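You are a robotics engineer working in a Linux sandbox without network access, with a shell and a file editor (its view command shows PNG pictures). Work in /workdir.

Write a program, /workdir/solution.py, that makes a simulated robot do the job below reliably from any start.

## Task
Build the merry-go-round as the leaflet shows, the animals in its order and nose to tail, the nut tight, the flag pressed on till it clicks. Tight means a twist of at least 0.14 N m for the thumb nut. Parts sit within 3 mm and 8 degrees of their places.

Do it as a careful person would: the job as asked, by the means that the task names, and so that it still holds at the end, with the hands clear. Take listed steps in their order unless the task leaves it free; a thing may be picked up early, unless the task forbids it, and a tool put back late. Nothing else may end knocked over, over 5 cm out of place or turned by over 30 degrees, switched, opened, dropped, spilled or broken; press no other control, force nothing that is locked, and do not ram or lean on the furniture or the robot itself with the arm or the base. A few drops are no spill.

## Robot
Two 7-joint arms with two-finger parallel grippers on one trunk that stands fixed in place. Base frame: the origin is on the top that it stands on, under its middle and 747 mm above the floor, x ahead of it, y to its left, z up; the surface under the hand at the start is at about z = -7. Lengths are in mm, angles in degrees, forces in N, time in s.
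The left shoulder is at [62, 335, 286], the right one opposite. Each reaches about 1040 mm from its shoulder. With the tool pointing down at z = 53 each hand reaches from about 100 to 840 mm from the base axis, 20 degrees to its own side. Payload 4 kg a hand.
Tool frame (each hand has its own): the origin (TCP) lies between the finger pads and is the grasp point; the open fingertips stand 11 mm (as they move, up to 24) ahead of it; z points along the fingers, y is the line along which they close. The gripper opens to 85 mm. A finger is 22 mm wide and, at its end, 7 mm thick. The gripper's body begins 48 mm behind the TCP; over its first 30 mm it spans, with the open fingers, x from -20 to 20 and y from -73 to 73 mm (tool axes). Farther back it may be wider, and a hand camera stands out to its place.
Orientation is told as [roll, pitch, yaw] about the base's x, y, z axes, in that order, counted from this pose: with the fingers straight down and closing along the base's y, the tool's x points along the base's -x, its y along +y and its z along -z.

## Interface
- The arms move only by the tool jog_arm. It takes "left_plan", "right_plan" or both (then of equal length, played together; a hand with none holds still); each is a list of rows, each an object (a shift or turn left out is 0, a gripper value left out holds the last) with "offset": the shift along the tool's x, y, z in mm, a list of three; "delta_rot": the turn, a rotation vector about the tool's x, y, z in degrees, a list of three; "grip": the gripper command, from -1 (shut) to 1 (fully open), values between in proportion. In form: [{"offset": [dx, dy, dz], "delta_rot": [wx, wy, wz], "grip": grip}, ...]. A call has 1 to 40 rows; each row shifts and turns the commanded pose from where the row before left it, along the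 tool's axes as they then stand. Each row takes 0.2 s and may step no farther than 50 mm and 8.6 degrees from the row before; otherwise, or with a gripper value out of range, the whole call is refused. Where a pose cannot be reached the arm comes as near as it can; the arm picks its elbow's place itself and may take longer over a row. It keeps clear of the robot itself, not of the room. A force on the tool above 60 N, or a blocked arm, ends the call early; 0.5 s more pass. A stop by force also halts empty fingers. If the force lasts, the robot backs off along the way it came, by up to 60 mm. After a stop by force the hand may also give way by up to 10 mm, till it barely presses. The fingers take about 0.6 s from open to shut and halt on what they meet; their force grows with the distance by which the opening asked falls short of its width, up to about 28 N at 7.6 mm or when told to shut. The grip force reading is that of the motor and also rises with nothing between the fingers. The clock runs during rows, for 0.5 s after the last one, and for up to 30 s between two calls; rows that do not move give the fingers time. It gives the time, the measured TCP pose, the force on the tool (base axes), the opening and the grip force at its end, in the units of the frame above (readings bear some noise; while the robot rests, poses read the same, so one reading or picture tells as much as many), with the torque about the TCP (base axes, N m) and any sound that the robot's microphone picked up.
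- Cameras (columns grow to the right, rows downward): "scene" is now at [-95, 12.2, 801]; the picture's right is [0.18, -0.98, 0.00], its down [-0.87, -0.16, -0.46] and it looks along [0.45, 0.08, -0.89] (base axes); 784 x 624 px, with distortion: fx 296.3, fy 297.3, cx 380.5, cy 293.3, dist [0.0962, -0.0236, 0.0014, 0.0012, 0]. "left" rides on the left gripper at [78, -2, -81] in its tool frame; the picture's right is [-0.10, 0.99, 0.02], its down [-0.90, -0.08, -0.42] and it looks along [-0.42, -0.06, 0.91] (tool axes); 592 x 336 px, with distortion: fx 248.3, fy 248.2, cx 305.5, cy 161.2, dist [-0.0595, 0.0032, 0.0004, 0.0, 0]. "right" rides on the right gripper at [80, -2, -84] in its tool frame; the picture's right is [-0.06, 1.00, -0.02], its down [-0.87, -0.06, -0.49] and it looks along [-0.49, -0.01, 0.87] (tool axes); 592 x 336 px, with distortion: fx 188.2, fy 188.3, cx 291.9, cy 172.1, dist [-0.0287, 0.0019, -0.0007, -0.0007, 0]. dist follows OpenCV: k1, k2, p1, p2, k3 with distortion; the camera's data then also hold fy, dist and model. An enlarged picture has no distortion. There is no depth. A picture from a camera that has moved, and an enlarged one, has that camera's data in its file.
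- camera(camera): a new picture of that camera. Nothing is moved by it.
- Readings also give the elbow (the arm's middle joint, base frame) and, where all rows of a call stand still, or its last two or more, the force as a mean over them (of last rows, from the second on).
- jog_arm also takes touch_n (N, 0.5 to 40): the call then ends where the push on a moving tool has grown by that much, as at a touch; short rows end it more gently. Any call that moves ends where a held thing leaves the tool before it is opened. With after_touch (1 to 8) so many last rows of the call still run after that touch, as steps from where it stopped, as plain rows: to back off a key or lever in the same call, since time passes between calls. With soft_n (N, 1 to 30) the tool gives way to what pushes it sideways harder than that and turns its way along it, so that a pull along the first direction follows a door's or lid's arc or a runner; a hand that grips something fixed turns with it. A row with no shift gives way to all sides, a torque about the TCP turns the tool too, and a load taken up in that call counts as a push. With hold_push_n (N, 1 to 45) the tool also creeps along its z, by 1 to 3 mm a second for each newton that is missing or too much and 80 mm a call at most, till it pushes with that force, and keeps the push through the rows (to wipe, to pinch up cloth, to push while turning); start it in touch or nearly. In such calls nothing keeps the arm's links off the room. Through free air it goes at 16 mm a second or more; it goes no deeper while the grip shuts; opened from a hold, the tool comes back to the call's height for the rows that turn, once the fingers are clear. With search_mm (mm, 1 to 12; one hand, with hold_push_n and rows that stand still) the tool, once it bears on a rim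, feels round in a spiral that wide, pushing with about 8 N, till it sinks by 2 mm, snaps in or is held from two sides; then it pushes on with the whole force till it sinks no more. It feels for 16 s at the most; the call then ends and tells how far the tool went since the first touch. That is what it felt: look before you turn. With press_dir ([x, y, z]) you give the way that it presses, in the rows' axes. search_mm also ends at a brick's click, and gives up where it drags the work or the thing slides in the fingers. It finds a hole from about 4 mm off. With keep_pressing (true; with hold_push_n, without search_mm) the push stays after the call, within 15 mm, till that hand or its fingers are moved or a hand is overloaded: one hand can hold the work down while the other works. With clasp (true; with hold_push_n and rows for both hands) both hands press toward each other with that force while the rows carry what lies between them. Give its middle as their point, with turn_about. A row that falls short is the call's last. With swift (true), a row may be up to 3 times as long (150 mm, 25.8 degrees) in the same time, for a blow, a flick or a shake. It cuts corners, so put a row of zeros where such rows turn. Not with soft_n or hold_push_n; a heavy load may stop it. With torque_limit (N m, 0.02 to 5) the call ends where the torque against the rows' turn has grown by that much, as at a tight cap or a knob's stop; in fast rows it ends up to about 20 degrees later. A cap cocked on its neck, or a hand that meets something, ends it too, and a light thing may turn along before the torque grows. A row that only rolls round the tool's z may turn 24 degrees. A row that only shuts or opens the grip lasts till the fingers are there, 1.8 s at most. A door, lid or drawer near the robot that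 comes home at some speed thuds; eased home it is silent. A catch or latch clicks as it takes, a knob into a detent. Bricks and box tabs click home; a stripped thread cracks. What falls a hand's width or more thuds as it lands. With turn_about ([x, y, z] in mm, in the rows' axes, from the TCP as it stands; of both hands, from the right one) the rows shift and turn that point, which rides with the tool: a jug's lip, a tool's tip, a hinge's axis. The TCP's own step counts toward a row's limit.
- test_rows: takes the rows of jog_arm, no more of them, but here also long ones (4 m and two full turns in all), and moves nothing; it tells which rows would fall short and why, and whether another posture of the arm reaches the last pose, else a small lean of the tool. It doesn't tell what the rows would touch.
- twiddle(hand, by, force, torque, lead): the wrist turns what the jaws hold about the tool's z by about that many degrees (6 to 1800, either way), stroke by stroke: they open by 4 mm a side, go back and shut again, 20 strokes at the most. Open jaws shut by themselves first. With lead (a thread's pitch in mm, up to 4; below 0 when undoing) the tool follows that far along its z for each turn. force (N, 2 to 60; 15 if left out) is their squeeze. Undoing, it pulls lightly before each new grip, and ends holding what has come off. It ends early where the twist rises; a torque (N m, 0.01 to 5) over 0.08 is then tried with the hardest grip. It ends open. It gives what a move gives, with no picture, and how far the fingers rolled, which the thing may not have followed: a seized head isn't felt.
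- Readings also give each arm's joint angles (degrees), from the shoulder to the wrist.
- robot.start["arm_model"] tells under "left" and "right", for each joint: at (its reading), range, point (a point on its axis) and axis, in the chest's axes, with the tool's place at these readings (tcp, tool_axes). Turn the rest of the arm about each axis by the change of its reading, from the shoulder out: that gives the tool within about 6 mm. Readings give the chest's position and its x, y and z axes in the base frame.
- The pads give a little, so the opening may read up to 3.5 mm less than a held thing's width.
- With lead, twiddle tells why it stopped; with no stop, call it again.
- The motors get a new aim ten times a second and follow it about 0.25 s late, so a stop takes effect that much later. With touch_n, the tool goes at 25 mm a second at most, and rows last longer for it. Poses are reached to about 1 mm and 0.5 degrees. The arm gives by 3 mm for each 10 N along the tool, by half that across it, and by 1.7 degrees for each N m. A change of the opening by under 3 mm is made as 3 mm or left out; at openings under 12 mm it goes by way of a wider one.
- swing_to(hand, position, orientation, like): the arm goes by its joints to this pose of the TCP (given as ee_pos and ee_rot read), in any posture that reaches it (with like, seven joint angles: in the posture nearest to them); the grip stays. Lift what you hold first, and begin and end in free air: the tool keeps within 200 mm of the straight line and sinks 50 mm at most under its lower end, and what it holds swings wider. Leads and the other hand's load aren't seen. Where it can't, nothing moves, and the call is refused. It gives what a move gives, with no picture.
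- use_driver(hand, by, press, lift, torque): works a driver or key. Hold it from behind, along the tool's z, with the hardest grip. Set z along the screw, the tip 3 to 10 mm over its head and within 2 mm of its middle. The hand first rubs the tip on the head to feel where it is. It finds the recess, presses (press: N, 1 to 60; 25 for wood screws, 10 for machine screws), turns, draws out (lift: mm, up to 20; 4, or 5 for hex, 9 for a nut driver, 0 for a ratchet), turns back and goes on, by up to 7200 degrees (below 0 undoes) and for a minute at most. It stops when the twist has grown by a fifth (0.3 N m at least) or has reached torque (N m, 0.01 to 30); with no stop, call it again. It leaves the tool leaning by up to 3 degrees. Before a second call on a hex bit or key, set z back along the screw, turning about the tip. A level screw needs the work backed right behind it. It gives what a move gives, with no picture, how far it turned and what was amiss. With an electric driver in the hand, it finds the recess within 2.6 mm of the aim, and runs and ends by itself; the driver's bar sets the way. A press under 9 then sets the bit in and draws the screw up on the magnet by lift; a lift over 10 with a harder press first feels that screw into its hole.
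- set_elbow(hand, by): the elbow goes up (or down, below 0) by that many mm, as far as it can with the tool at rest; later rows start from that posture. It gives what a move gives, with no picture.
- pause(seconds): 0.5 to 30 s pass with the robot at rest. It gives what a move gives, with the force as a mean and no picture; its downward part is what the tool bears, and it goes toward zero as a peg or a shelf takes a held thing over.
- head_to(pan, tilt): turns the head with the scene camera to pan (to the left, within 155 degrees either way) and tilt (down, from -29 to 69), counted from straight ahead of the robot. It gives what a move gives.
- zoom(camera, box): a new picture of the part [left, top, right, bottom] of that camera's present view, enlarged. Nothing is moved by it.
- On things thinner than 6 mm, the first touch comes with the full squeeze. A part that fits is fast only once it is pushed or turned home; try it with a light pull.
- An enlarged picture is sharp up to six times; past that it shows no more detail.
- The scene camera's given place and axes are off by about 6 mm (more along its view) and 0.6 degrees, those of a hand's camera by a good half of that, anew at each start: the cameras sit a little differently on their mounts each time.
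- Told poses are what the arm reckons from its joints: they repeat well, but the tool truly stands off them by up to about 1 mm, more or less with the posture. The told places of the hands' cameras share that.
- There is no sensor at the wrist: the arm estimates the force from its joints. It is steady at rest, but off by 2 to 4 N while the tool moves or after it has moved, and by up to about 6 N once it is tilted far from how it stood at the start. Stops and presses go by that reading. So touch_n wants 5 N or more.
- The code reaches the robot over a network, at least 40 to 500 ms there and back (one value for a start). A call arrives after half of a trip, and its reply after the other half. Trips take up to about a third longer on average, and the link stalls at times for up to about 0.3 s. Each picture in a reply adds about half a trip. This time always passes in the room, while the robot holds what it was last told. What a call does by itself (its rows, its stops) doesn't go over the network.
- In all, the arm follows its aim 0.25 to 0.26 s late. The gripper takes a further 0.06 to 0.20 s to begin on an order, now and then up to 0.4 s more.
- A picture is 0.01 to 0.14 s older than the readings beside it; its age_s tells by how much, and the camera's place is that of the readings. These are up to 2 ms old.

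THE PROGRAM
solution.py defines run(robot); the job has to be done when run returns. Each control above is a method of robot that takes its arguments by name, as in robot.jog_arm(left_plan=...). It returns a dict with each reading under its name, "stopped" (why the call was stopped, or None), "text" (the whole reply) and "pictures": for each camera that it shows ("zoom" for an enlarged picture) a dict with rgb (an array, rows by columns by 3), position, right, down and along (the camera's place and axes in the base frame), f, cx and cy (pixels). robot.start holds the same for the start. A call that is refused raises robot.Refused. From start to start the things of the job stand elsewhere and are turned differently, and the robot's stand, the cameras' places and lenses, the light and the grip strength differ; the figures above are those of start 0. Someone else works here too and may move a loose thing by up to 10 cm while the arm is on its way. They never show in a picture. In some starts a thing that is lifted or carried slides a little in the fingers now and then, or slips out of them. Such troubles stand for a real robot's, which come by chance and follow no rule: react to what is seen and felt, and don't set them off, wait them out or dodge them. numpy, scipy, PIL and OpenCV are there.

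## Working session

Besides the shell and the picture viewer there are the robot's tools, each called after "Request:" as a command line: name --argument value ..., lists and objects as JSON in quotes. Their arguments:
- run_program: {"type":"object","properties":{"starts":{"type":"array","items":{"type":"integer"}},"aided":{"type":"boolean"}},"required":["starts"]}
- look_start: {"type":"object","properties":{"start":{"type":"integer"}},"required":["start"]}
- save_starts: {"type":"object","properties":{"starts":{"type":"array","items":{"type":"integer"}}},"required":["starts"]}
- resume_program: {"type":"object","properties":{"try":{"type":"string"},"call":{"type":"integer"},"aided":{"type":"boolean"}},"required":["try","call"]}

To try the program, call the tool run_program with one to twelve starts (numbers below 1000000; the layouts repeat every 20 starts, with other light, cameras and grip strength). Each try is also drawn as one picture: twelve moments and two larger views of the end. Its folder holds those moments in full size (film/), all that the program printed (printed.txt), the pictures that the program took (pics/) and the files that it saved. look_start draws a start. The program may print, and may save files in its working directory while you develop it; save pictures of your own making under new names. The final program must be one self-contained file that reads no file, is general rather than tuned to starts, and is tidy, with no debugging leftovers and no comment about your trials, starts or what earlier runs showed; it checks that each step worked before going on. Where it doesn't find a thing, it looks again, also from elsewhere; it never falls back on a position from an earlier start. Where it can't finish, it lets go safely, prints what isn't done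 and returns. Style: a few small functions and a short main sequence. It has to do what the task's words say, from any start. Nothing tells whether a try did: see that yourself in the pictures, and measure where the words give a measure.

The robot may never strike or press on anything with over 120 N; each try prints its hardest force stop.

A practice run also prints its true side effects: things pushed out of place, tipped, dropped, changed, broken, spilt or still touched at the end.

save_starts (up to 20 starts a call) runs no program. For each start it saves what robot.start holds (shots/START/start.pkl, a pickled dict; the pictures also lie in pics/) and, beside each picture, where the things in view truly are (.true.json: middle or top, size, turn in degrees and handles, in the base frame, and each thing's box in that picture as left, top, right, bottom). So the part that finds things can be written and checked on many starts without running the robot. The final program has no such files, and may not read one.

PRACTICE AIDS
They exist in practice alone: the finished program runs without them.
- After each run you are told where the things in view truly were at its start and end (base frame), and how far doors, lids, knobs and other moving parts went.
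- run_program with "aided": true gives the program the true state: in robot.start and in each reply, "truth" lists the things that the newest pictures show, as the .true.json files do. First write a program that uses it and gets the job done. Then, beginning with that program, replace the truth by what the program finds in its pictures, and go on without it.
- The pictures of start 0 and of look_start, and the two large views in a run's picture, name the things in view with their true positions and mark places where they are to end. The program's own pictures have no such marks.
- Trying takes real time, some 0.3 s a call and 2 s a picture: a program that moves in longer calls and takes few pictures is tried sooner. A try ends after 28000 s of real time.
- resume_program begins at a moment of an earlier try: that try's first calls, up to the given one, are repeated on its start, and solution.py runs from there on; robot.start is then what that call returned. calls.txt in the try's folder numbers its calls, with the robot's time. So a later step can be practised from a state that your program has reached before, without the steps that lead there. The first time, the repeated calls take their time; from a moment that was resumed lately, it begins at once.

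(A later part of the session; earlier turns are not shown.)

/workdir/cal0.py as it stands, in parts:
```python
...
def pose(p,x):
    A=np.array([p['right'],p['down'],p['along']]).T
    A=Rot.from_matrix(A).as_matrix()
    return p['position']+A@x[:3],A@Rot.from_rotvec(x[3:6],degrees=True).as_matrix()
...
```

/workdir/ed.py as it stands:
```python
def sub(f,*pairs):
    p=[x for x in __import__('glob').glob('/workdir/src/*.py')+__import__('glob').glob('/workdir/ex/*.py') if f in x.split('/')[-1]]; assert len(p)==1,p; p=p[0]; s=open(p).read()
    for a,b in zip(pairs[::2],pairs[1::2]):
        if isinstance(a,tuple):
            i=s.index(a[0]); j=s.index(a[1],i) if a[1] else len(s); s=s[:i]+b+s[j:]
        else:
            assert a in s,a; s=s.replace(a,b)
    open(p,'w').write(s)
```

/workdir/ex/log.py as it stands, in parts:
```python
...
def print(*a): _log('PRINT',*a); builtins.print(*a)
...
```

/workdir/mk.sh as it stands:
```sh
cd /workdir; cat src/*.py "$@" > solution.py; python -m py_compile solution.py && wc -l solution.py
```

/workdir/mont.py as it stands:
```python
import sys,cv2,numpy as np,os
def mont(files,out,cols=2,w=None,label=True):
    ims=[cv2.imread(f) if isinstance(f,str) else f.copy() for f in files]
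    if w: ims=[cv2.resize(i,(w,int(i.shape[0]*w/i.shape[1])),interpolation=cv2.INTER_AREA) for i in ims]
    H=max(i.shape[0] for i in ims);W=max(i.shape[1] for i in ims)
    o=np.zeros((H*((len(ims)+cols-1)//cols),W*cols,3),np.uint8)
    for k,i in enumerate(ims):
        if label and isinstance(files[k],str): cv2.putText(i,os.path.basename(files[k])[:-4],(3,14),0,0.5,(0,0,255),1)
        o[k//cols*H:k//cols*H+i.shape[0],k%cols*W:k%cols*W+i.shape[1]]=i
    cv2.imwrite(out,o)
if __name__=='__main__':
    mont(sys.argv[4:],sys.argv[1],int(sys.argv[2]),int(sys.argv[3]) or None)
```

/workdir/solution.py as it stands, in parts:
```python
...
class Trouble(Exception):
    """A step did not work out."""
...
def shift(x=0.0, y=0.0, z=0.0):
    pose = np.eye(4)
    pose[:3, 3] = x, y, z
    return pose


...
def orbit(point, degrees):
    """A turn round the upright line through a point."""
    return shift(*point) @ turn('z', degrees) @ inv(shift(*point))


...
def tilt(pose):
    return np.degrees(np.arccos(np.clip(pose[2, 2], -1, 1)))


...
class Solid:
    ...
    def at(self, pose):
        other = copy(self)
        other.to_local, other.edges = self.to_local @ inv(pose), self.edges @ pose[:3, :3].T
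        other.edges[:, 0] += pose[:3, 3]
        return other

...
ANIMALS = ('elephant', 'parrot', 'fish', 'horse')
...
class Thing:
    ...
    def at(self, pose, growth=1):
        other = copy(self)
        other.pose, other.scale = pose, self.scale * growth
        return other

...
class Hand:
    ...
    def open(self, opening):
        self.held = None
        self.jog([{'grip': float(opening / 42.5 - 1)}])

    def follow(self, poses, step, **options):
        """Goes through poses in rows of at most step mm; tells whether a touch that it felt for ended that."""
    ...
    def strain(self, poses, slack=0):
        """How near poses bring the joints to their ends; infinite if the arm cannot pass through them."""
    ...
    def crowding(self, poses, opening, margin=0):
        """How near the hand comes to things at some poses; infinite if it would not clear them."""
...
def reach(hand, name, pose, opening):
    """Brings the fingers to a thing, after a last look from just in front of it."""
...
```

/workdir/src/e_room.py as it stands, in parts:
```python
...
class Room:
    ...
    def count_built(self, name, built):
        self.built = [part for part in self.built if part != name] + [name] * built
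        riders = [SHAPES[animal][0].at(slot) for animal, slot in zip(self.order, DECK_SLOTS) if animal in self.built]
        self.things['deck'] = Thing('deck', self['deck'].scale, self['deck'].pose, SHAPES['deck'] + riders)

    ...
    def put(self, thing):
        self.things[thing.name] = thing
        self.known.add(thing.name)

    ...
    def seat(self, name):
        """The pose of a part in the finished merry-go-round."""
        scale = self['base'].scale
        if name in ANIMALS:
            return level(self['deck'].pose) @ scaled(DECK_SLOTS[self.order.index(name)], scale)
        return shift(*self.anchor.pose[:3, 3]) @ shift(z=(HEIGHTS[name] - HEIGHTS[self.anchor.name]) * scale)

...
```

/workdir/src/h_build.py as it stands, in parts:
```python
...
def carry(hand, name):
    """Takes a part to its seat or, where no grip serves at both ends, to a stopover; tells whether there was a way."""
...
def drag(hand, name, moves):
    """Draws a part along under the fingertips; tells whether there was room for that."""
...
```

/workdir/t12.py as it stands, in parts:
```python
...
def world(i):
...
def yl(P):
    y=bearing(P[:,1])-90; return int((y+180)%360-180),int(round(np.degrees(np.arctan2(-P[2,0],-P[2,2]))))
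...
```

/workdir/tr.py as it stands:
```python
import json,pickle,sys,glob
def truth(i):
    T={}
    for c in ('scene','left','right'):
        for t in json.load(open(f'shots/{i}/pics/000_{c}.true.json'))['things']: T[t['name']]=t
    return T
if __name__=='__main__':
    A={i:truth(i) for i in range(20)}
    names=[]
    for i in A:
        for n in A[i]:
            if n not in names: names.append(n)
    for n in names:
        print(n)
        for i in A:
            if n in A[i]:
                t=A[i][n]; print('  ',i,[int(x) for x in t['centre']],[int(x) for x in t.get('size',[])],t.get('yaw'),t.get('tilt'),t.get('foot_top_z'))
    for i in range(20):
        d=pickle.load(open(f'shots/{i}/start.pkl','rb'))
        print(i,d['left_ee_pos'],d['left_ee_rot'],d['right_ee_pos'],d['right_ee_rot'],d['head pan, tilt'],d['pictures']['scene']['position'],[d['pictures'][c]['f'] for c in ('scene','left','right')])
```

```bash
cd /workdir && cp -r src src_bak_ctx14 && python - <<'E'
from ed import sub
sub('h_build', ('def pick(hand', 'def side_views'), '''def wiggle_out(hand, tab):
    """Lifts a held animal just out of its slot and turns it to and fro, in case its tab is wedged there."""
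    poses = [orbit(tab, yaw) @ shift(z=16) @ hand.pose for yaw in (0, 6, -6, 6, -6, 0)]
    if hand.strain(poses, 5) + hand.crowding(poses, hand.opening) < np.inf:
        hand.follow(poses, 12)


def pick(hand, name, pose, width, opening):
    reach(hand, name, pose, opening)
    hand.open(0)
    if abs(hand.opening - width) > 5:
        raise Trouble(f'the fingers missed the {name}')
    thing = hand.room[name]
    hand.held = thing.at(inv(hand.pose) @ thing.pose)
    hand.room.known.discard(name)
    if name in ANIMALS and tilt(thing.pose) < 20:
        wiggle_out(hand, thing.pose[:3, 3])


''')
E
bash mk.sh && awk 'length>125' solution.py; cat w2.py | head -40; nproc; export OMP_NUM_THREADS=1; timeout 500 python t51.py 1000 1012 parrot
```

```text
1602 solution.py
from t12 import *
from sh import Run
import dev
def state(run,st,k):
    room,L,R=world(st%20); room.order=['horse','elephant','parrot','fish']; r=Run(run,st); q=r.get(k).hand.room
    room.known=set()
    for n in q.known: room.put(q[n])
    room.built=q.built; room.table=q.table; room.count_built('x',False)
    for h in L,R: h.mount=[d for d in r.P if d['hand']==h.name][-1]['mount']
    return room,L,R
2
1001 ok  w36 parrot a2 [  43. -327.   18.] y47 16s r(-178, 7)>rack90 turn r(168, 36)>deck0
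1002 ok  w24 parrot a2 [117.  34.   5.] y89 19s r(42, -7)>rack90 turn r(141, 43)>deck0
1000 ok  w8 parrot a1 [ 123. -161.   20.] y-70 38s r(155, 43)>rack48 turn r(12, -10)>deck0
1003 ok  w11 parrot a2 [31. 31. 43.] y78 12s turn r(-147, 29)>deck0
1004 ok  w29 parrot a1 [  90. -278.   20.] y-129 21s r(97, 36)>rack48 r(50, -10)>deck0
1005 ok  w17 parrot a1 [ 233. -405.    5.] y-20 20s r(-153, 29)>rack48 r(-145, 17)>deck0
1006 ok  w20 parrot a2 [ -42. -184.   18.] y-49 9s r(84, -43)>rack90 r(-91, 36)>rack90 r(88, -36)>deck0
1008 ok  w14 parrot a2 [  57. -140.   18.] y68 11s turn r(-157, 29)>deck0
1007 ok  w2 parrot a1 [ 164. -408.    5.] y-66 33s r(-20, -7)>rack90 r(43, -43)>rack0 r(178, 22)>deck0
1009 ok  w29 parrot a1 [ 100. -325.   20.] y-133 30s r(93, 14)>rack48 turn r(50, -10)>deck0
1010 ok  w27 parrot a1 [ 170. -364.    5.] y-39 33s r(6, -36)>rack48 turn r(53, -17)>deck0
1011 ok  w11 parrot a1 [26. 12. 43.] y-97 72s dragr r(-50, -50)>rack48 turn r(-180, 12)>deck0
```

```bash
cd /workdir && cat t12.py | head -40; cat > t67.py <<'E'
from w2 import *
from multiprocessing import Pool
G=drag.__globals__
def job(i):
    try: room,L,R=world(i)
    except KeyError: return 'skip'
    room.order=['horse','elephant','parrot','fish']; o=[]
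    for m in 'collar','deck':
        room.put(room[m].at(room.seat(m))); room.count_built(m,True)
    def pick(h,n,pose,w,op):
        th=room[n]; h.pose=pose; h.opening=10; h.held=th.at(inv(pose)@th.pose); room.known.discard(n)
        done=[]; h.follow=lambda P,s: done.append(1)
        wiggle_out(h,th.pose[:3,3]); o.append(f"{n[0]}{yl(pose)}{'W' if done else '-'}"); h.held=None
    def place(h,holder,goal,op): room.put(room[n].at(goal)); S['done']=holder!='rack'
    G.update(pick=pick,place=place,stroke=lambda *a:None,locate=lambda *a:None)
    for n in room.order:
        if room[n].pose is None: continue
        S={'done':False}
        for _ in range(3):
            if not S['done']: carry(R,n)
        room.count_built(n,True)
    return f'{i} '+' '.join(o)
for r in Pool(2).imap_unordered(job,range(20)): print(r,flush=True)
E
export OMP_NUM_THREADS=1; timeout 500 python t67.py
```

```text
# offline planner test with true poses
from dev import *
from tr import truth
class Rob:
    Refused=KeyError
    def __init__(s,i): s.start=pickle.load(open(f'shots/{i}/start.pkl','rb'))
    def camera(s,camera): return s.start
def world(i):
    T={k.split()[-1]:v for k,v in truth(i).items()}; room=Room(); rob=Rob(i)
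    s=T['rack']['size'][0]/280; b=T['base']; room.measure(Thing('base',s,shift(*b['centre'][:2],b['foot_top_z'][0])))
    for n in SHAPES:
        if n in T and n!='base':
            t=T[n]; R=turn('z',t['yaw']+90*(n in('rack','leaflet')))
            if n=='flag': R=turn('ZYZ',[t['yaw']-91,t['tilt'],76])
            P=shift(*(t['centre']-apply(R,room[n].box.mean(0)*room[n].scale)))@R
            if n=='leaflet': P=shift(*t['centre'])@R@shift(-95,0,-132.5)
            if n in RINGS: P[2,3]=room.ground(P[:3,3],n) if t['foot_top_z'][0]<room.table+3 else room.table+14*s
            if n=='rack': P[2,3]=room.table
            room.note(room[n].at(P))
    x=max(420,max(room["deck"].middle[0],room["roof"].middle[0])+85); room.fixtures.append(Thing('tub',1,shift(x+150,b['centre'][1]+420,room.table),[block(300,340,100,shift(z=100))]))
    L,R=Hand(rob,room,'left'),Hand(rob,room,'right'); L.partner,R.partner=R,L; L.grey=R.grey=128
    for h in L,R: h.pose=h.parking=post(h)
    return room,L,R
def yl(P):
    y=bearing(P[:,1])-90; return int((y+180)%360-180),int(round(np.degrees(np.arctan2(-P[2,0],-P[2,2]))))
if __name__=='__main__':
  for i in map(int,sys.argv[1:]):
    room,L,R=world(i); room.order=['horse','elephant','parrot','fish']; o=[]; t0=time.time()
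    def way(h,P):
        h.joints=[0]*6+[posture(h.shoulder,h.pose)[5]*h.side]
        return '' if h.clear_way(P) else ' NOWAY'
    def pick(h,n,pose,w,op):
        h.opening=op; o.append(f"{n[:4]} {yl(pose)}{'t' if op-w<10 else ''}{way(h,pose@BACK)}"); h.pose=pose; h.opening=w
        h.held=room[n].at(inv(pose)@room[n].pose); o[-1]+=f'x{h.held.middle[0]:.0f}' if n in ANIMALS else h.name[0]; room.known.discard(n)
    def place(h,holder,goal,op):
        rise=30 if holder=='rack' or h.held.name in ANIMALS else room.table+161*h.held.scale+20-goal[2,3]
        P=goal@inv(h.held.pose); global done
        o[-1]+=f">{yl(P)}{' RACK' if holder=='rack' else ''}{way(h,shift(z=rise)@P)}"; room.note(h.held.at(goal)); h.held=None; h.pose=P@BACK; done=holder!='rack'
    def stroke(h,n,P):
        h.opening=0; h.pose=h.parking; o.append(f"STROKE{h.name[0]} {_yl(P[0])}>{_yl(P[-1])}{len(P)}{way(h,P[0]@BACK)}")
0 h(14, -29)W e(-166, 22)W p(-166, 22)W f(-166, 22)W
1 h(12, -22)W e(-168, 0)W e(12, -22)W p(17, -29)W f(12, -22)W
2 h(178, 22)W e(0, -22)W p(-2, -22)W f(-2, -22)W
3 h(-8, -29)W e(-8, 0)W e(-8, -29)W p(-10, -29)W f(-8, -22)W
4 h(7, -22)W e(7, -22)W p(7, -22)W f(7, -22)W
5 h(-13, -22)W e(-9, -22)W p(-12, -22)W f(-13, -29)W
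6 h(4, -29)W e(4, -29)W p(4, -29)W f(7, -29)W
```

```bash
cd /workdir; pgrep -af "python t" ; grep -n "wiggle_out" -A6 src/h_build.py | head -30; bash mk.sh; awk 'length>125' solution.py; tail -5 solution.py
```

```text
141:def wiggle_out(hand, tab):
142-    """Lifts a held animal just out of its slot and turns it to and fro, in case its tab is wedged there."""
143-    poses = [orbit(tab, yaw) @ shift(z=16) @ hand.pose for yaw in (0, 6, -6, 6, -6, 0)]
144-    if hand.strain(poses, 5) + hand.crowding(poses, hand.opening) < np.inf:
145-        hand.follow(poses, 12)
146-
147-
--
157:        wiggle_out(hand, thing.pose[:3, 3])
158-
159-
160-def side_views(hand, held):
161-    """The other hand's picture of a held thing, if it has a good one, set right by where it sees the merry-go-round."""
162-    room, partner = hand.room, hand.partner
163-    partner.open(85)
1602 solution.py
        done += 1
    for hand in left, right:
        with suppress(Trouble):
            hand.travel(hand.parking)
    print('Not done: ' + ', '.join(dict.fromkeys(parts[done:])) if parts[done:] else 'All done.')
```

Request:
run_program --starts '[81,82,83,84,85,86,87,88,89,90,91,92]'

```text
start 81: the program ran to its end; ended at 1897 s after 916 calls; force stops 0; side effects: none; picture: runs/054_start81/film.png
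truly, at the start (base frame, mm): merry-go-round base middle [249.0, 9.0, 72.0], turned -79.0 degrees; round deck middle [253.0, 415.0, 17.0], turned 91.0 degrees; cone roof middle [294.0, 241.0, 19.0], turned -74.0 degrees; wooden horse middle [405.0, -361.0, 30.0], turned 12.0 degrees; wooden elephant middle [359.0, -167.0, 27.0], turned -168.0 degrees; wooden parrot middle [374.0, -232.0, 29.0], turned 17.0 degrees; wooden fish middle [390.0, -296.0, 29.0], turned 12.0 degrees; brass collar middle [399.0, -52.0, 1.0], turned -87.0 degrees; wooden column middle [281.0, -262.0, 30.0], turned 58.0 degrees; thumb nut middle [371.0, 1.0, 2.0], turned 116.0 degrees; wooden flag middle [208.0, -221.0, 8.0], turned 57.0 degrees; leaflet middle [549.0, 18.0, 129.0], turned -85.0 degrees; printed napkin middle [612.0, -362.0, 29.0], its own corners [[646.0, -334.0, 4.0], [636.0, -433.0, 10.0], [526.0, -323.0, 40.0], [597.0, -279.0, -4.0]], 18% lying open; plywood rack middle [345.0, -272.0, 3.0], turned -78.0 degrees
truly, at the end (base frame, mm): merry-go-round base middle [249.0, 9.0, 72.0], turned -79.0 degrees; round deck middle [248.0, 9.0, 38.0], turned -172.0 degrees; cone roof middle [249.0, 9.0, 108.0], turned -74.0 degrees; wooden horse middle [241.0, 56.0, 55.0], turned -172.0 degrees; wooden elephant middle [202.0, 0.0, 52.0], turned -82.0 degrees; wooden parrot middle [254.0, -38.0, 54.0], turned 8.0 degrees; wooden fish middle [295.0, 15.0, 53.0], turned 98.0 degrees; brass collar middle [249.0, 9.0, 20.0], turned 137.0 degrees; thumb nut middle [249.0, 9.0, 130.0], turned 103.0 degrees; wooden flag middle [251.0, 4.0, 161.0], turned -63.0 degrees; plywood rack middle [345.0, -272.0, 3.0], turned -78.0 degrees; plywood board middle [288.0, 307.0, 0.0], turned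 -81.0 degrees; yellow t-shirt middle [503.0, 439.0, 32.0], its own corners (two of the hem, then the upper outer ends) [[581.0, 453.0, 1.0], [510.0, 436.0, 1.0], [442.0, 531.0, 1.0], [567.0, 369.0, 1.0]], the middle of its top edge [417.0, 451.0, 5.0], 20% lying open; plastic tub middle [505.0, 449.0, 40.0], turned -83.0 degrees; printed napkin middle [612.0, -362.0, 29.0], its own corners [[646.0, -334.0, 4.0], [636.0, -433.0, 10.0], [526.0, -323.0, 40.0], [597.0, -279.0, -4.0]], 18% lying open; leaflet middle [549.0, 18.0, 129.0], turned -85.0 degrees
All done.

start 82: the program ran to its end; ended at 2678 s after 1054 calls; force stops 0; side effects: none; picture: runs/054_start82/film.png
truly, at the start (base frame, mm): merry-go-round base middle [263.0, -149.0, 74.0], turned -85.0 degrees; round deck middle [291.0, 57.0, 18.0], turned -149.0 degrees; cone roof middle [258.0, 238.0, 20.0], turned 25.0 degrees; wooden horse middle [364.0, -415.0, 31.0], turned 178.0 degrees; wooden elephant middle [365.0, -280.0, 28.0], turned 180.0 degrees; wooden parrot middle [362.0, -483.0, 30.0], turned 178.0 degrees; wooden fish middle [365.0, -348.0, 30.0], turned 178.0 degrees; brass collar middle [121.0, -263.0, 1.0], turned 1.0 degrees; wooden column middle [275.0, -324.0, 31.0], turned 100.0 degrees; wooden flag middle [413.0, -383.0, 3.0], turned -3.0 degrees; leaflet middle [539.0, -147.0, 129.0], turned -87.0 degrees; plywood rack middle [326.0, -380.0, 3.0], turned -92.0 degrees; printed napkin middle [572.0, -541.0, 29.0], its own corners [[608.0, -517.0, 4.0], [591.0, -614.0, 10.0], [490.0, -495.0, 41.0], [564.0, -457.0, -3.0]], 18% lying open; yellow t-shirt middle [528.0, 266.0, 33.0], its own corners (two of the hem, then the upper outer ends) [[607.0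, 273.0, 2.0], [536.0, 262.0, 2.0], [475.0, 362.0, 2.0], [586.0, 191.0, 2.0]], the middle of its top edge [444.0, 285.0, 6.0], 20% lying open; plastic tub middle [531.0, 275.0, 45.0], turned -88.0 degrees; plywood board middle [309.0, 130.0, 1.0], turned -83.0 degrees
truly, at the end (base frame, mm): merry-go-round base middle [264.0, -149.0, 74.0], turned -85.0 degrees; round deck middle [264.0, -149.0, 39.0], turned 4.0 degrees; cone roof middle [263.0, -149.0, 110.0], turned 25.0 degrees; wooden horse middle [268.0, -197.0, 56.0], turned 4.0 degrees; wooden elephant middle [312.0, -143.0, 53.0], turned 94.0 degrees; wooden parrot middle [261.0, -101.0, 55.0], turned -176.0 degrees; wooden fish middle [216.0, -152.0, 55.0], turned -85.0 degrees; thumb nut middle [264.0, -149.0, 133.0], turned -122.0 degrees; wooden flag middle [258.0, -151.0, 164.0], turned -162.0 degrees; plywood board middle [310.0, 130.0, 1.0], turned -83.0 degrees; plywood rack middle [326.0, -381.0, 3.0], turned -92.0 degrees; yellow t-shirt middle [528.0, 266.0, 33.0], its own corners (two of the hem, then the upper outer ends) [[607.0, 273.0, 2.0], [536.0, 262.0, 2.0], [475.0, 362.0, 2.0], [586.0, 191.0, 2.0]], the middle of its top edge [444.0, 285.0, 6.0], 20% lying open; plastic tub middle [531.0, 275.0, 45.0], turned -88.0 degrees; printed napkin middle [572.0, -541.0, 29.0], its own corners [[608.0, -517.0, 4.0], [591.0, -614.0, 10.0], [490.0, -495.0, 41.0], [564.0, -457.0, -3.0]], 18% lying open; leaflet middle [539.0, -147.0, 129.0], turned -87.0 degrees
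Trying again: the deck slipped out of the fingers.
Trying again: the flag slipped out of the fingers.
All done.

start 83: the program ran to its end; ended at 2142 s after 1013 calls; force stops 0; side effects: none; picture: runs/054_start83/film.png
truly, at the start (base frame, mm): merry-go-round base middle [239.0, 60.0, 66.0], turned -92.0 degrees; round deck middle [305.0, 442.0, 13.0], turned 15.0 degrees; cone roof middle [300.0, 289.0, 15.0], turned 61.0 degrees; wooden horse middle [322.0, -193.0, 25.0], turned 172.0 degrees; wooden elephant middle [329.0, -129.0, 22.0], turned 172.0 degrees; wooden parrot middle [314.0, -257.0, 24.0], turned 170.0 degrees; wooden fish middle [305.0, -321.0, 24.0], turned 172.0 degrees; wooden column middle [247.0, -197.0, 25.0], turned -86.0 degrees; thumb nut middle [370.0, -256.0, -2.0], turned -9.0 degrees; wooden flag middle [254.0, -373.0, -2.0], turned -26.0 degrees; leaflet middle [525.0, 41.0, 125.0], turned -97.0 degrees; printed napkin middle [519.0, -368.0, 25.0], its own corners [[557.0, -347.0, -1.0], [529.0, -442.0, 6.0], [442.0, -313.0, 36.0], [519.0, -283.0, -8.0]], 18% lying open; plywood rack middle [281.0, -220.0, -2.0], turned -98.0 degrees; plywood board middle [312.0, 374.0, -4.0], turned -80.0 degrees
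truly, at the end (base frame, mm): merry-go-round base middle [239.0, 60.0, 66.0], turned -92.0 degrees; round deck middle [239.0, 60.0, 33.0], turned 160.0 degrees; cone roof middle [239.0, 60.0, 101.0], turned 37.0 degrees; wooden horse middle [195.0, 75.0, 49.0], turned -110.0 degrees; wooden elephant middle [224.0, 16.0, 46.0], turned -20.0 degrees; wooden parrot middle [281.0, 42.0, 48.0], turned 69.0 degrees; wooden fish middle [255.0, 102.0, 48.0], turned 160.0 degrees; wooden column middle [239.0, 60.0, 66.0], turned -88.0 degrees; thumb nut middle [239.0, 60.0, 123.0], turned -70.0 degrees; wooden flag middle [236.0, 55.0, 152.0], turned -119.0 degrees; plywood board middle [312.0, 374.0, -4.0], turned -80.0 degrees; plywood rack middle [280.0, -220.0, -2.0], turned -98.0 degrees; printed napkin middle [519.0, -368.0, 25.0], its own corners [[557.0, -347.0, -1.0], [529.0, -442.0, 6.0], [442.0, -313.0, 36.0], [519.0, -283.0, -8.0]], 18% lying open; yellow t-shirt middle [562.0, 439.0, 28.0], its own corners (two of the hem, then the upper outer ends) [[642.0, 438.0, -3.0], [569.0, 435.0, -3.0], [520.0, 541.0, -3.0], [612.0, 359.0, -3.0]], the middle of its top edge [480.0, 468.0, 1.0], 20% lying open; plastic tub middle [566.0, 448.0, 37.0], turned -94.0 degrees; leaflet middle [525.0, 41.0, 125.0], turned -97.0 degrees
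All done.

start 84: the program ran to its end; ended at 2096 s after 977 calls; force stops 0; side effects: none; picture: runs/054_start84/film.png
truly, at the start (base frame, mm): merry-go-round base middle [284.0, 5.0, 85.0], turned -92.0 degrees; round deck middle [306.0, 183.0, 21.0], turned -23.0 degrees; cone roof middle [275.0, 370.0, 23.0], turned 40.0 degrees; wooden horse middle [390.0, -270.0, 37.0], turned -173.0 degrees; wooden elephant middle [401.0, -344.0, 34.0], turned 7.0 degrees; wooden parrot middle [371.0, -121.0, 36.0], turned 7.0 degrees; wooden fish middle [381.0, -196.0, 36.0], turned -173.0 degrees; brass collar middle [218.0, -226.0, 4.0], turned 136.0 degrees; wooden column middle [303.0, -190.0, 37.0], turned 160.0 degrees; thumb nut middle [289.0, -128.0, 21.0], turned -133.0 degrees; wooden flag middle [473.0, -186.0, 6.0], turned 94.0 degrees; leaflet middle [557.0, 23.0, 131.0], turned -80.0 degrees; printed napkin middle [607.0, -384.0, 32.0], its own corners [[642.0, -358.0, 6.0], [628.0, -456.0, 12.0], [524.0, -341.0, 43.0], [595.0, -301.0, -1.0]], 18% lying open; plywood rack middle [343.0, -238.0, 6.0], turned -83.0 degrees
truly, at the end (base frame, mm): merry-go-round base middle [284.0, 5.0, 85.0], turned -92.0 degrees; round deck middle [284.0, 5.0, 46.0], turned 59.0 degrees; cone roof middle [284.0, 5.0, 125.0], turned 38.0 degrees; wooden horse middle [238.0, 32.0, 65.0], turned -121.0 degrees; wooden elephant middle [259.0, -42.0, 62.0], turned -31.0 degrees; wooden parrot middle [329.0, -23.0, 64.0], turned 59.0 degrees; wooden fish middle [312.0, 50.0, 64.0], turned 150.0 degrees; thumb nut middle [284.0, 5.0, 150.0], turned -109.0 degrees; wooden flag middle [289.0, 8.0, 184.0], turned 35.0 degrees; plywood rack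 middle [343.0, -238.0, 6.0], turned -83.0 degrees; plywood board middle [287.0, 271.0, 3.0], turned -84.0 degrees; yellow t-shirt middle [532.0, 420.0, 34.0], its own corners (two of the hem, then the upper outer ends) [[611.0, 431.0, 4.0], [539.0, 417.0, 4.0], [475.0, 514.0, 4.0], [593.0, 348.0, 4.0]], the middle of its top edge [447.0, 436.0, 8.0], 20% lying open; plastic tub middle [534.0, 430.0, 41.0], turned -86.0 degrees; printed napkin middle [607.0, -384.0, 32.0], its own corners [[642.0, -358.0, 6.0], [628.0, -456.0, 12.0], [524.0, -341.0, 43.0], [595.0, -301.0, -1.0]], 18% lying open; leaflet middle [557.0, 23.0, 131.0], turned -80.0 degrees
Trying again: the flag slipped out of the fingers.
All done.

start 85: the program ran to its end; ended at 2159 s after 950 calls; force stops 0; side effects: none; picture: runs/054_start85/film.png
truly, at the start (base frame, mm): merry-go-round base middle [285.0, 83.0, 73.0], turned -81.0 degrees; round deck middle [343.0, 481.0, 16.0], turned -55.0 degrees; cone roof middle [323.0, 279.0, 18.0], turned 138.0 degrees; wooden horse middle [379.0, -227.0, 30.0], turned 167.0 degrees; wooden elephant middle [405.0, -95.0, 27.0], turned 171.0 degrees; wooden parrot middle [394.0, -161.0, 28.0], turned 168.0 degrees; wooden fish middle [363.0, -293.0, 28.0], turned -13.0 degrees; brass collar middle [121.0, -249.0, 0.0], turned -108.0 degrees; wooden column middle [327.0, -152.0, 30.0], turned 123.0 degrees; thumb nut middle [407.0, 103.0, 1.0], turned -89.0 degrees; wooden flag middle [378.0, -295.0, 15.0], turned -156.0 degrees; leaflet middle [592.0, 61.0, 127.0], turned -97.0 degrees; printed napkin middle [599.0, -316.0, 28.0], its own corners [[637.0, -294.0, 2.0], [613.0, -390.0, 8.0], [521.0, -265.0, 39.0],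 [596.0, -232.0, -5.0]], 18% lying open; plywood board middle [366.0, 369.0, -1.0], turned -96.0 degrees; plywood rack middle [348.0, -186.0, 2.0], turned -103.0 degrees
truly, at the end (base frame, mm): merry-go-round base middle [285.0, 82.0, 73.0], turned -81.0 degrees; round deck middle [285.0, 83.0, 37.0], turned -125.0 degrees; cone roof middle [285.0, 83.0, 109.0], turned 137.0 degrees; wooden horse middle [325.0, 56.0, 55.0], turned 55.0 degrees; wooden elephant middle [311.0, 124.0, 52.0], turned 145.0 degrees; wooden parrot middle [246.0, 111.0, 54.0], turned -125.0 degrees; wooden fish middle [257.0, 43.0, 53.0], turned -34.0 degrees; wooden column middle [285.0, 83.0, 72.0], turned 117.0 degrees; thumb nut middle [285.0, 82.0, 131.0], turned -157.0 degrees; wooden flag middle [282.0, 77.0, 162.0], turned -118.0 degrees; plywood board middle [366.0, 369.0, -1.0], turned -96.0 degrees; plywood rack middle [348.0, -187.0, 2.0], turned -103.0 degrees; printed napkin middle [599.0, -316.0, 28.0], its own corners [[637.0, -294.0, 2.0], [613.0, -390.0, 8.0], [521.0, -265.0, 39.0], [596.0, -232.0, -5.0]], 18% lying open; yellow t-shirt middle [609.0, 492.0, 31.0], its own corners (two of the hem, then the upper outer ends) [[688.0, 494.0, 1.0], [616.0, 488.0, 0.0], [562.0, 591.0, 0.0], [662.0, 414.0, 0.0]], the middle of its top edge [526.0, 517.0, 4.0], 20% lying open; plastic tub middle [612.0, 501.0, 43.0], turned -92.0 degrees; leaflet middle [592.0, 61.0, 127.0], turned -97.0 degrees
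All done.

start 86: the program ran to its end; ended at 1837 s after 947 calls; force stops 0; side effects: none; picture: runs/054_start86/film.png
truly, at the start (base frame, mm): merry-go-round base middle [195.0, 123.0, 68.0], turned -95.0 degrees; round deck middle [195.0, 480.0, 12.0], turned 85.0 degrees; cone roof middle [219.0, 315.0, 14.0], turned 155.0 degrees; wooden horse middle [323.0, -145.0, 25.0], turned -177.0 degrees; wooden elephant middle [329.0, -212.0, 23.0], turned 4.0 degrees; wooden parrot middle [314.0, -12.0, 24.0], turned 4.0 degrees; wooden fish middle [319.0, -78.0, 24.0], turned 7.0 degrees; brass collar middle [168.0, -299.0, -4.0], turned -74.0 degrees; wooden column middle [243.0, -102.0, 25.0], turned 91.0 degrees; thumb nut middle [312.0, 59.0, -3.0], turned 10.0 degrees; wooden flag middle [152.0, -192.0, 3.0], turned 104.0 degrees; leaflet middle [492.0, 124.0, 124.0], turned -81.0 degrees; printed napkin middle [529.0, -268.0, 24.0], its own corners [[565.0, -242.0, -1.0], [549.0, -340.0, 5.0], [447.0, -223.0, 35.0], [519.0, -184.0, -9.0]], 18% lying open; plywood rack middle [283.0, -114.0, -2.0], turned -87.0 degrees; yellow t-shirt middle [473.0, 539.0, 27.0], its own corners (two of the hem, then the upper outer ends) [[552.0, 548.0, -3.0], [481.0, 535.0, -3.0], [419.0, 634.0, -4.0], [532.0, 465.0, -4.0]], the middle of its top edge [388.0, 557.0, 0.0], 20% lying open; plastic tub middle [476.0, 548.0, 38.0], turned -87.0 degrees
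truly, at the end (base frame, mm): merry-go-round base middle [128.0, 114.0, 68.0], turned -95.0 degrees; round deck middle [128.0, 114.0, 33.0], turned 6.0 degrees; cone roof middle [128.0, 114.0, 104.0], turned 174.0 degrees; wooden horse middle [175.0, 119.0, 50.0], turned 96.0 degrees; wooden parrot middle [80.0, 110.0, 49.0], turned -84.0 degrees; wooden fish middle [132.0, 67.0, 49.0], turned 6.0 degrees; thumb nut middle [128.0, 114.0, 126.0], turned -47.0 degrees; wooden flag middle [132.0, 110.0, 157.0], turned -46.0 degrees; plywood board middle [242.0, 411.0, -5.0], turned -83.0 degrees; plywood rack middle [283.0, -114.0, -2.0], turned -87.0 degrees; yellow t-shirt middle [473.0, 539.0, 27.0], its own corners (two of the hem, then the upper outer ends) [[552.0, 548.0, -3.0], [481.0, 535.0, -3.0], [419.0, 634.0, -4.0], [532.0, 465.0, -4.0]], the middle of its top edge [388.0, 557.0, 0.0], 20% lying open; plastic tub middle [476.0, 548.0, 38.0], turned -87.0 degrees; printed napkin middle [529.0, -268.0, 24.0], its own corners [[565.0, -242.0, -1.0], [549.0, -340.0, 5.0], [447.0, -223.0, 35.0], [519.0, -184.0, -9.0]], 18% lying open; leaflet middle [492.0, 124.0, 124.0], turned -81.0 degrees
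All done.

start 87: the program ran to its end; ended at 1988 s after 934 calls; force stops 0; side effects: none; picture: runs/054_start87/film.png
truly, at the start (base frame, mm): merry-go-round base middle [270.0, -86.0, 75.0], turned -106.0 degrees; round deck middle [301.0, 130.0, 20.0], turned 2.0 degrees; cone roof middle [283.0, 360.0, 22.0], turned -35.0 degrees; wooden horse middle [359.0, -295.0, 33.0], turned 174.0 degrees; wooden elephant middle [364.0, -228.0, 30.0], turned 174.0 degrees; wooden parrot middle [347.0, -429.0, 31.0], turned 174.0 degrees; wooden fish middle [353.0, -362.0, 31.0], turned 174.0 degrees; brass collar middle [368.0, -120.0, 3.0], turned -15.0 degrees; wooden column middle [299.0, -280.0, 33.0], turned 125.0 degrees; thumb nut middle [401.0, -525.0, 4.0], turned -57.0 degrees; wooden flag middle [220.0, -416.0, 4.0], turned -45.0 degrees; leaflet middle [563.0, -80.0, 131.0], turned -95.0 degrees; printed napkin middle [549.0, -488.0, 31.0], its own corners [[588.0, -468.0, 5.0], [557.0, -562.0, 12.0], [474.0, -431.0, 42.0], [552.0, -403.0, -2.0]], 18% lying open; plywood rack middle [318.0, -325.0, 5.0], turned -96.0 degrees; plywood board middle [348.0, 229.0, 2.0], turned -100.0 degrees
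truly, at the end (base frame, mm): merry-go-round base middle [270.0, -86.0, 75.0], turned -106.0 degrees; round deck middle [270.0, -87.0, 40.0], turned 63.0 degrees; cone roof middle [270.0, -87.0, 111.0], turned -16.0 degrees; wooden horse middle [227.0, -65.0, 57.0], turned -117.0 degrees; wooden elephant middle [251.0, -131.0, 55.0], turned -27.0 degrees; wooden parrot middle [312.0, -110.0, 56.0], turned 63.0 degrees; wooden fish middle [292.0, -44.0, 56.0], turned 153.0 degrees; brass collar middle [270.0, -86.0, 22.0], turned -80.0 degrees; wooden column middle [270.0, -87.0, 75.0], turned 138.0 degrees; thumb nut middle [270.0, -86.0, 134.0], turned -142.0 degrees; wooden flag middle [265.0, -88.0, 165.0], turned -161.0 degrees; plywood board middle [348.0, 229.0, 2.0], turned -100.0 degrees; plywood rack middle [318.0, -325.0, 5.0], turned -96.0 degrees; printed napkin middle [549.0, -488.0, 31.0], its own corners [[588.0, -468.0, 5.0], [557.0, -562.0, 12.0], [474.0, -431.0, 42.0], [552.0, -403.0, -2.0]], 18% lying open; yellow t-shirt middle [613.0, 318.0, 34.0], its own corners (two of the hem, then the upper outer ends) [[693.0, 315.0, 4.0], [620.0, 314.0, 4.0], [574.0, 420.0, 3.0], [661.0, 236.0, 3.0]], the middle of its top edge [532.0, 349.0, 7.0], 20% lying open; plastic tub middle [617.0, 327.0, 45.0], turned -95.0 degrees
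All done.

start 88: the program ran to its end; ended at 1995 s after 887 calls; force stops 0; side effects: none; picture: runs/054_start88/film.png
truly, at the start (base frame, mm): merry-go-round base middle [267.0, -17.0, 82.0], turned -83.0 degrees; round deck middle [311.0, 179.0, 21.0], turned 75.0 degrees; cone roof middle [298.0, 363.0, 23.0], turned -161.0 degrees; wooden horse middle [404.0, -201.0, 36.0], turned -168.0 degrees; wooden elephant middle [436.0, -343.0, 32.0], turned 12.0 degrees; wooden parrot middle [388.0, -130.0, 34.0], turned 12.0 degrees; wooden fish middle [419.0, -272.0, 34.0], turned -168.0 degrees; brass collar middle [393.0, -446.0, 3.0], turned 106.0 degrees; wooden column middle [314.0, -210.0, 36.0], turned 160.0 degrees; thumb nut middle [310.0, -431.0, 5.0], turned 108.0 degrees; wooden flag middle [220.0, -190.0, 5.0], turned -133.0 degrees; leaflet middle [546.0, 35.0, 131.0], turned -83.0 degrees; printed napkin middle [621.0, -376.0, 31.0], its own corners [[655.0, -348.0, 6.0], [645.0, -447.0, 12.0], [535.0, -336.0, 43.0], [606.0, -293.0, -2.0]], 18% lying open; plywood board middle [291.0, 266.0, 2.0], turned -80.0 degrees; plywood rack middle [371.0, -245.0, 5.0], turned -78.0 degrees; yellow t-shirt middle [515.0, 425.0, 34.0], its own corners (two of the hem, then the upper outer ends) [[593.0, 439.0, 4.0], [522.0, 423.0, 4.0], [454.0, 517.0, 4.0], [578.0, 356.0, 4.0]], the middle of its top edge [428.0, 438.0, 7.0], 20% lying open
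truly, at the end (base frame, mm): merry-go-round base middle [267.0, -17.0, 82.0], turned -83.0 degrees; round deck middle [267.0, -18.0, 44.0], turned -112.0 degrees; cone roof middle [268.0, -18.0, 121.0], turned -155.0 degrees; wooden horse middle [219.0, 1.0, 63.0], turned -112.0 degrees; wooden elephant middle [250.0, -67.0, 59.0], turned -22.0 degrees; wooden parrot middle [315.0, -39.0, 61.0], turned 67.0 degrees; wooden fish middle [288.0, 30.0, 61.0], turned 158.0 degrees; brass collar middle [267.0, -17.0, 24.0], turned -46.0 degrees; wooden column middle [267.0, -17.0, 81.0], turned 161.0 degrees; thumb nut middle [267.0, -17.0, 145.0], turned 44.0 degrees; wooden flag middle [262.0, -20.0, 178.0], turned -160.0 degrees; plywood rack middle [371.0, -245.0, 6.0], turned -78.0 degrees; plywood board middle [291.0, 266.0, 2.0], turned -80.0 degrees; yellow t-shirt middle [515.0, 425.0, 34.0], its own corners (two of the hem, then the upper outer ends) [[593.0, 439.0, 4.0], [522.0, 423.0, 4.0], [454.0, 517.0, 4.0], [578.0, 356.0, 4.0]], the middle of its top edge [428.0, 438.0, 7.0], 20% lying open; plastic tub middle [517.0, 435.0, 46.0], turned -83.0 degrees; printed napkin middle [621.0, -376.0, 31.0], its own corners [[655.0, -348.0, 6.0], [645.0, -447.0, 12.0], [535.0, -336.0, 43.0], [606.0, -293.0, -2.0]], 18% lying open
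All done.

start 89: the program ran to its end; ended at 1967 s after 898 calls; force stops 0; side effects: none; picture: runs/054_start89/film.png
truly, at the start (base frame, mm): merry-go-round base middle [258.0, 95.0, 75.0], turned -97.0 degrees; round deck middle [227.0, 518.0, 15.0], turned 47.0 degrees; cone roof middle [317.0, 321.0, 17.0], turned -144.0 degrees; wooden horse middle [375.0, -137.0, 29.0], turned 171.0 degrees; wooden elephant middle [385.0, -66.0, 26.0], turned 171.0 degrees; wooden parrot middle [363.0, -208.0, 28.0], turned -9.0 degrees; wooden fish middle [354.0, -280.0, 28.0], turned 171.0 degrees; brass collar middle [341.0, -42.0, 12.0], turned 57.0 degrees; wooden column middle [289.0, -102.0, 29.0], turned -59.0 degrees; thumb nut middle [224.0, -317.0, -1.0], turned -175.0 degrees; wooden flag middle [203.0, -238.0, -1.0], turned 103.0 degrees; leaflet middle [539.0, 74.0, 125.0], turned -89.0 degrees; printed napkin middle [578.0, -311.0, 25.0], its own corners [[614.0, -287.0, 0.0], [597.0, -384.0, 6.0], [496.0, -265.0, 37.0], [569.0, -227.0, -7.0]], 18% lying open; plywood rack middle [329.0, -166.0, 0.0], turned -99.0 degrees; plywood board middle [295.0, 375.0, -4.0], turned -87.0 degrees
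truly, at the end (base frame, mm): merry-go-round base middle [258.0, 95.0, 75.0], turned -97.0 degrees; round deck middle [258.0, 95.0, 38.0], turned 146.0 degrees; cone roof middle [258.0, 96.0, 114.0], turned -144.0 degrees; wooden horse middle [215.0, 124.0, 56.0], turned -124.0 degrees; wooden elephant middle [231.0, 52.0, 53.0], turned -34.0 degrees; wooden parrot middle [300.0, 66.0, 55.0], turned 56.0 degrees; wooden fish middle [287.0, 138.0, 55.0], turned 146.0 degrees; brass collar middle [258.0, 96.0, 18.0], turned 172.0 degrees; thumb nut middle [258.0, 95.0, 138.0], turned 124.0 degrees; wooden flag middle [254.0, 91.0, 171.0], turned -139.0 degrees; plywood rack middle [329.0, -166.0, 0.0], turned -99.0 degrees; plywood board middle [295.0, 375.0, -4.0], turned -87.0 degrees; yellow t-shirt middle [534.0, 496.0, 28.0], its own corners (two of the hem, then the upper outer ends) [[613.0, 503.0, -2.0], [541.0, 492.0, -2.0], [480.0, 592.0, -3.0], [592.0, 421.0, -3.0]], the middle of its top edge [449.0, 515.0, 1.0], 20% lying open; plastic tub middle [536.0, 505.0, 35.0], turned -88.0 degrees; printed napkin middle [578.0, -311.0, 25.0], its own corners [[614.0, -287.0, 0.0], [597.0, -384.0, 6.0], [496.0, -265.0, 37.0], [569.0, -227.0, -7.0]], 18% lying open; leaflet middle [539.0, 74.0, 125.0], turned -89.0 degrees
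Trying again: the collar is no longer where it was.
All done.

start 90: the program ran to its end; ended at 2376 s after 1158 calls; force stops 0; side effects: none; picture: runs/054_start90/film.png
truly, at the start (base frame, mm): merry-go-round base middle [266.0, -11.0, 77.0], turned -76.0 degrees; round deck middle [261.0, 181.0, 18.0], turned -75.0 degrees; cone roof middle [233.0, 393.0, 20.0], turned 57.0 degrees; wooden horse middle [375.0, -233.0, 32.0], turned 8.0 degrees; wooden elephant middle [363.0, -163.0, 29.0], turned -170.0 degrees; wooden parrot middle [395.0, -372.0, 31.0], turned -175.0 degrees; wooden fish middle [385.0, -302.0, 31.0], turned 8.0 degrees; brass collar middle [243.0, -333.0, 1.0], turned 113.0 degrees; wooden column middle [286.0, -251.0, 32.0], turned 99.0 degrees; thumb nut middle [283.0, -382.0, 17.0], turned -27.0 degrees; wooden flag middle [188.0, -222.0, 8.0], turned 29.0 degrees; leaflet middle [554.0, -13.0, 129.0], turned -87.0 degrees; printed napkin middle [589.0, -418.0, 29.0], its own corners [[625.0, -393.0, 4.0], [608.0, -490.0, 10.0], [508.0, -371.0, 41.0], [581.0, -334.0, -4.0]], 18% lying open; plywood rack middle [340.0, -273.0, 3.0], turned -82.0 degrees; plywood board middle [304.0, 272.0, 0.0], turned -89.0 degrees; yellow t-shirt middle [547.0, 389.0, 32.0], its own corners (two of the hem, then the upper outer ends) [[626.0, 397.0, 2.0], [554.0, 386.0, 1.0], [494.0, 486.0, 1.0], [604.0, 315.0, 1.0]], the middle of its top edge [462.0, 409.0, 5.0], 20% lying open
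truly, at the end (base frame, mm): merry-go-round base middle [266.0, -11.0, 77.0], turned -76.0 degrees; round deck middle [267.0, -10.0, 40.0], turned -13.0 degrees; cone roof middle [266.0, -11.0, 115.0], turned 78.0 degrees; wooden horse middle [315.0, -21.0, 58.0], turned 78.0 degrees; wooden elephant middle [276.0, 39.0, 55.0], turned 166.0 degrees; wooden parrot middle [218.0, 2.0, 57.0], turned -103.0 degrees; wooden fish middle [255.0, -59.0, 57.0], turned -14.0 degrees; wooden column middle [266.0, -11.0, 77.0], turned 91.0 degrees; thumb nut middle [266.0, -11.0, 138.0], turned -27.0 degrees; wooden flag middle [261.0, -12.0, 170.0], turned -169.0 degrees; plywood rack middle [340.0, -273.0, 3.0], turned -82.0 degrees; plywood board middle [304.0, 272.0, 0.0], turned -89.0 degrees; yellow t-shirt middle [547.0, 389.0, 32.0], its own corners (two of the hem, then the upper outer ends) [[626.0, 397.0, 2.0], [554.0, 386.0, 1.0], [494.0, 486.0, 1.0], [604.0, 315.0, 1.0]], the middle of its top edge [462.0, 409.0, 5.0], 20% lying open; plastic tub middle [549.0, 399.0, 40.0], turned -88.0 degrees; printed napkin middle [589.0, -418.0, 29.0], its own corners [[625.0, -393.0, 4.0], [608.0, -490.0, 10.0], [508.0, -371.0, 41.0], [581.0, -334.0, -4.0]], 18% lying open; leaflet middle [554.0, -13.0, 129.0], turned -87.0 degrees
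Trying again: the elephant does not go home.
All done.

start 91: the program ran to its end; ended at 4755 s after 2507 calls; force stops 0; side effects: none; picture: runs/054_start91/film.png
truly, at the start (base frame, mm): merry-go-round base middle [257.0, -89.0, 66.0], turned -99.0 degrees; round deck middle [335.0, 155.0, 11.0], turned 132.0 degrees; cone roof middle [245.0, 347.0, 13.0], turned 57.0 degrees; wooden horse middle [372.0, -300.0, 24.0], turned -2.0 degrees; wooden elephant middle [369.0, -234.0, 22.0], turned -180.0 degrees; wooden parrot middle [371.0, -366.0, 23.0], turned 0.0 degrees; wooden fish middle [373.0, -432.0, 23.0], turned 177.0 degrees; brass collar middle [427.0, -131.0, -5.0], turned -15.0 degrees; wooden column middle [290.0, -324.0, 24.0], turned 177.0 degrees; thumb nut middle [205.0, -424.0, -3.0], turned 99.0 degrees; wooden flag middle [212.0, -235.0, 0.0], turned 138.0 degrees; leaflet middle [565.0, -53.0, 123.0], turned -88.0 degrees; printed napkin middle [592.0, -475.0, 23.0], its own corners [[629.0, -451.0, -2.0], [609.0, -548.0, 4.0], [512.0, -426.0, 35.0], [586.0, -391.0, -9.0]], 18% lying open; plywood rack middle [334.0, -333.0, -3.0], turned -90.0 degrees
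truly, at the end (base frame, mm): merry-go-round base middle [178.0, -67.0, 66.0], turned -98.0 degrees; round deck middle [179.0, -67.0, 32.0], turned 164.0 degrees; cone roof middle [179.0, -67.0, 102.0], turned 78.0 degrees; wooden horse middle [166.0, -113.0, 49.0], turned -16.0 degrees; wooden elephant middle [225.0, -78.0, 46.0], turned 74.0 degrees; wooden parrot middle [193.0, -22.0, 48.0], turned 164.0 degrees; wooden fish middle [134.0, -53.0, 48.0], turned -106.0 degrees; brass collar middle [179.0, -67.0, 14.0], turned -117.0 degrees; thumb nut middle [178.0, -67.0, 124.0], turned -120.0 degrees; wooden flag middle [177.0, -72.0, 154.0], turned -102.0 degrees; plywood rack middle [335.0, -332.0, -3.0], turned -90.0 degrees; plywood board middle [333.0, 225.0, -6.0], turned -89.0 degrees; yellow t-shirt middle [571.0, 333.0, 26.0], its own corners (two of the hem, then the upper outer ends) [[650.0, 339.0, -4.0], [578.0, 330.0, -4.0], [521.0, 431.0, -5.0], [627.0, 257.0, -5.0]], the middle of its top edge [487.0, 355.0, -1.0], 20% lying open; plastic tub middle [574.0, 343.0, 34.0], turned -89.0 degrees; printed napkin middle [592.0, -475.0, 23.0], its own corners [[629.0, -451.0, -2.0], [609.0, -548.0, 4.0], [512.0, -426.0, 35.0], [586.0, -391.0, -9.0]], 18% lying open
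Trying again: the parrot does not go home.
Trying again: the parrot does not go home.
Trying again: the parrot does not go home.
All done.

start 92: the program ran to its end; ended at 1893 s after 952 calls; force stops 0; side effects: none; picture: runs/054_start92/film.png
truly, at the start (base frame, mm): merry-go-round base middle [280.0, 71.0, 81.0], turned -86.0 degrees; round deck middle [349.0, 458.0, 17.0], turned 91.0 degrees; cone roof middle [341.0, 264.0, 20.0], turned 111.0 degrees; wooden horse middle [392.0, -224.0, 33.0], turned -175.0 degrees; wooden elephant middle [387.0, -74.0, 30.0], turned -179.0 degrees; wooden parrot middle [396.0, -299.0, 32.0], turned 175.0 degrees; wooden fish middle [392.0, -149.0, 32.0], turned -179.0 degrees; brass collar middle [419.0, -119.0, 15.0], turned 6.0 degrees; wooden column middle [304.0, -134.0, 33.0], turned -131.0 degrees; thumb nut middle [366.0, -358.0, 2.0], turned -174.0 degrees; wooden flag middle [431.0, -67.0, 9.0], turned -99.0 degrees; leaflet middle [574.0, 78.0, 127.0], turned -89.0 degrees; plywood rack middle [350.0, -187.0, 2.0], turned -89.0 degrees; plywood board middle [361.0, 357.0, -1.0], turned -86.0 degrees; yellow t-shirt middle [578.0, 478.0, 31.0], its own corners (two of the hem, then the upper outer ends) [[657.0, 485.0, 0.0], [585.0, 475.0, 0.0], [527.0, 576.0, 0.0], [634.0, 403.0, 0.0]], the middle of its top edge [494.0, 500.0, 4.0], 20% lying open; printed napkin middle [606.0, -329.0, 27.0], its own corners [[643.0, -305.0, 2.0], [623.0, -402.0, 8.0], [525.0, -281.0, 39.0], [599.0, -245.0, -5.0]], 18% lying open
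truly, at the end (base frame, mm): merry-go-round base middle [280.0, 71.0, 81.0], turned -87.0 degrees; round deck middle [280.0, 71.0, 42.0], turned -99.0 degrees; cone roof middle [280.0, 71.0, 121.0], turned 111.0 degrees; wooden elephant middle [274.0, 17.0, 58.0], turned -9.0 degrees; wooden parrot middle [332.0, 61.0, 60.0], turned 81.0 degrees; wooden fish middle [289.0, 123.0, 60.0], turned 171.0 degrees; brass collar middle [280.0, 70.0, 22.0], turned 96.0 degrees; thumb nut middle [280.0, 71.0, 146.0], turned 166.0 degrees; wooden flag middle [275.0, 67.0, 181.0], turned -145.0 degrees; plywood rack middle [349.0, -187.0, 2.0], turned -89.0 degrees; plywood board middle [361.0, 357.0, -1.0], turned -86.0 degrees; yellow t-shirt middle [578.0, 478.0, 31.0], its own corners (two of the hem, then the upper outer ends) [[657.0, 485.0, 0.0], [585.0, 475.0, 0.0], [527.0, 576.0, 0.0], [634.0, 403.0, 0.0]], the middle of its top edge [494.0, 500.0, 4.0], 20% lying open; plastic tub middle [581.0, 488.0, 41.0], turned -89.0 degrees; printed napkin middle [606.0, -329.0, 27.0], its own corners [[643.0, -305.0, 2.0], [623.0, -402.0, 8.0], [525.0, -281.0, 39.0], [599.0, -245.0, -5.0]], 18% lying open; leaflet middle [574.0, 78.0, 127.0], turned -89.0 degrees
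All done.
```

```bash
cd /workdir; cp solution.py sol_054_clean.py; for s in 86 91 92; do ls runs/054_start$s; ls runs/054_start$s/pics | wc -l; done; ls runs/054_start86/film; cat raw2.py; head -5 runs/054_start91/calls.txt
```

```text
calls.txt
film
film.png
pics
printed.txt
solution.py
488
calls.txt
film
film.png
pics
printed.txt
solution.py
1242
calls.txt
film
film.png
pics
printed.txt
solution.py
436
00_0s.png
01_54s.png
02_101s.png
03_159s.png
04_253s.png
05_403s.png
06_621s.png
07_773s.png
08_974s.png
09_1217s.png
10_1500s.png
11_1837s.png
import glob,sys,cv2
from mont import mont
r,s,a,b,step=map(int,sys.argv[1:6]); D=f'/workdir/runs/{r:03d}_start{s}'
T={int(l.split()[0]):l.split()[1] for l in open(D+'/calls.txt') if l.split()[0].isdigit()}
F=sorted(glob.glob(D+'/pics/*zoom*.png'),key=lambda f:int(f.split('/')[-1].split('_')[0])); ims=[]
for k in range(a,min(b,len(F)),step):
    n=int(F[k].split('/')[-1].split('_')[0]); im=cv2.imread(F[k])[::-1,::-1].copy(); cv2.putText(im,f'{k} {n}',(3,40),0,1.4,(0,0,255),3); ims.append(im)
mont(ims,sys.argv[6] if len(sys.argv)>6 else 'v/a.png',int(__import__("os").environ.get("C",7)),1400//int(__import__("os").environ.get("C",7))); print(len(F))
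1 0.2 s camera
2 0.7 s camera
3 2.8 s jog_arm
4 4.3 s jog_arm
5 11.9 s swing_to
```

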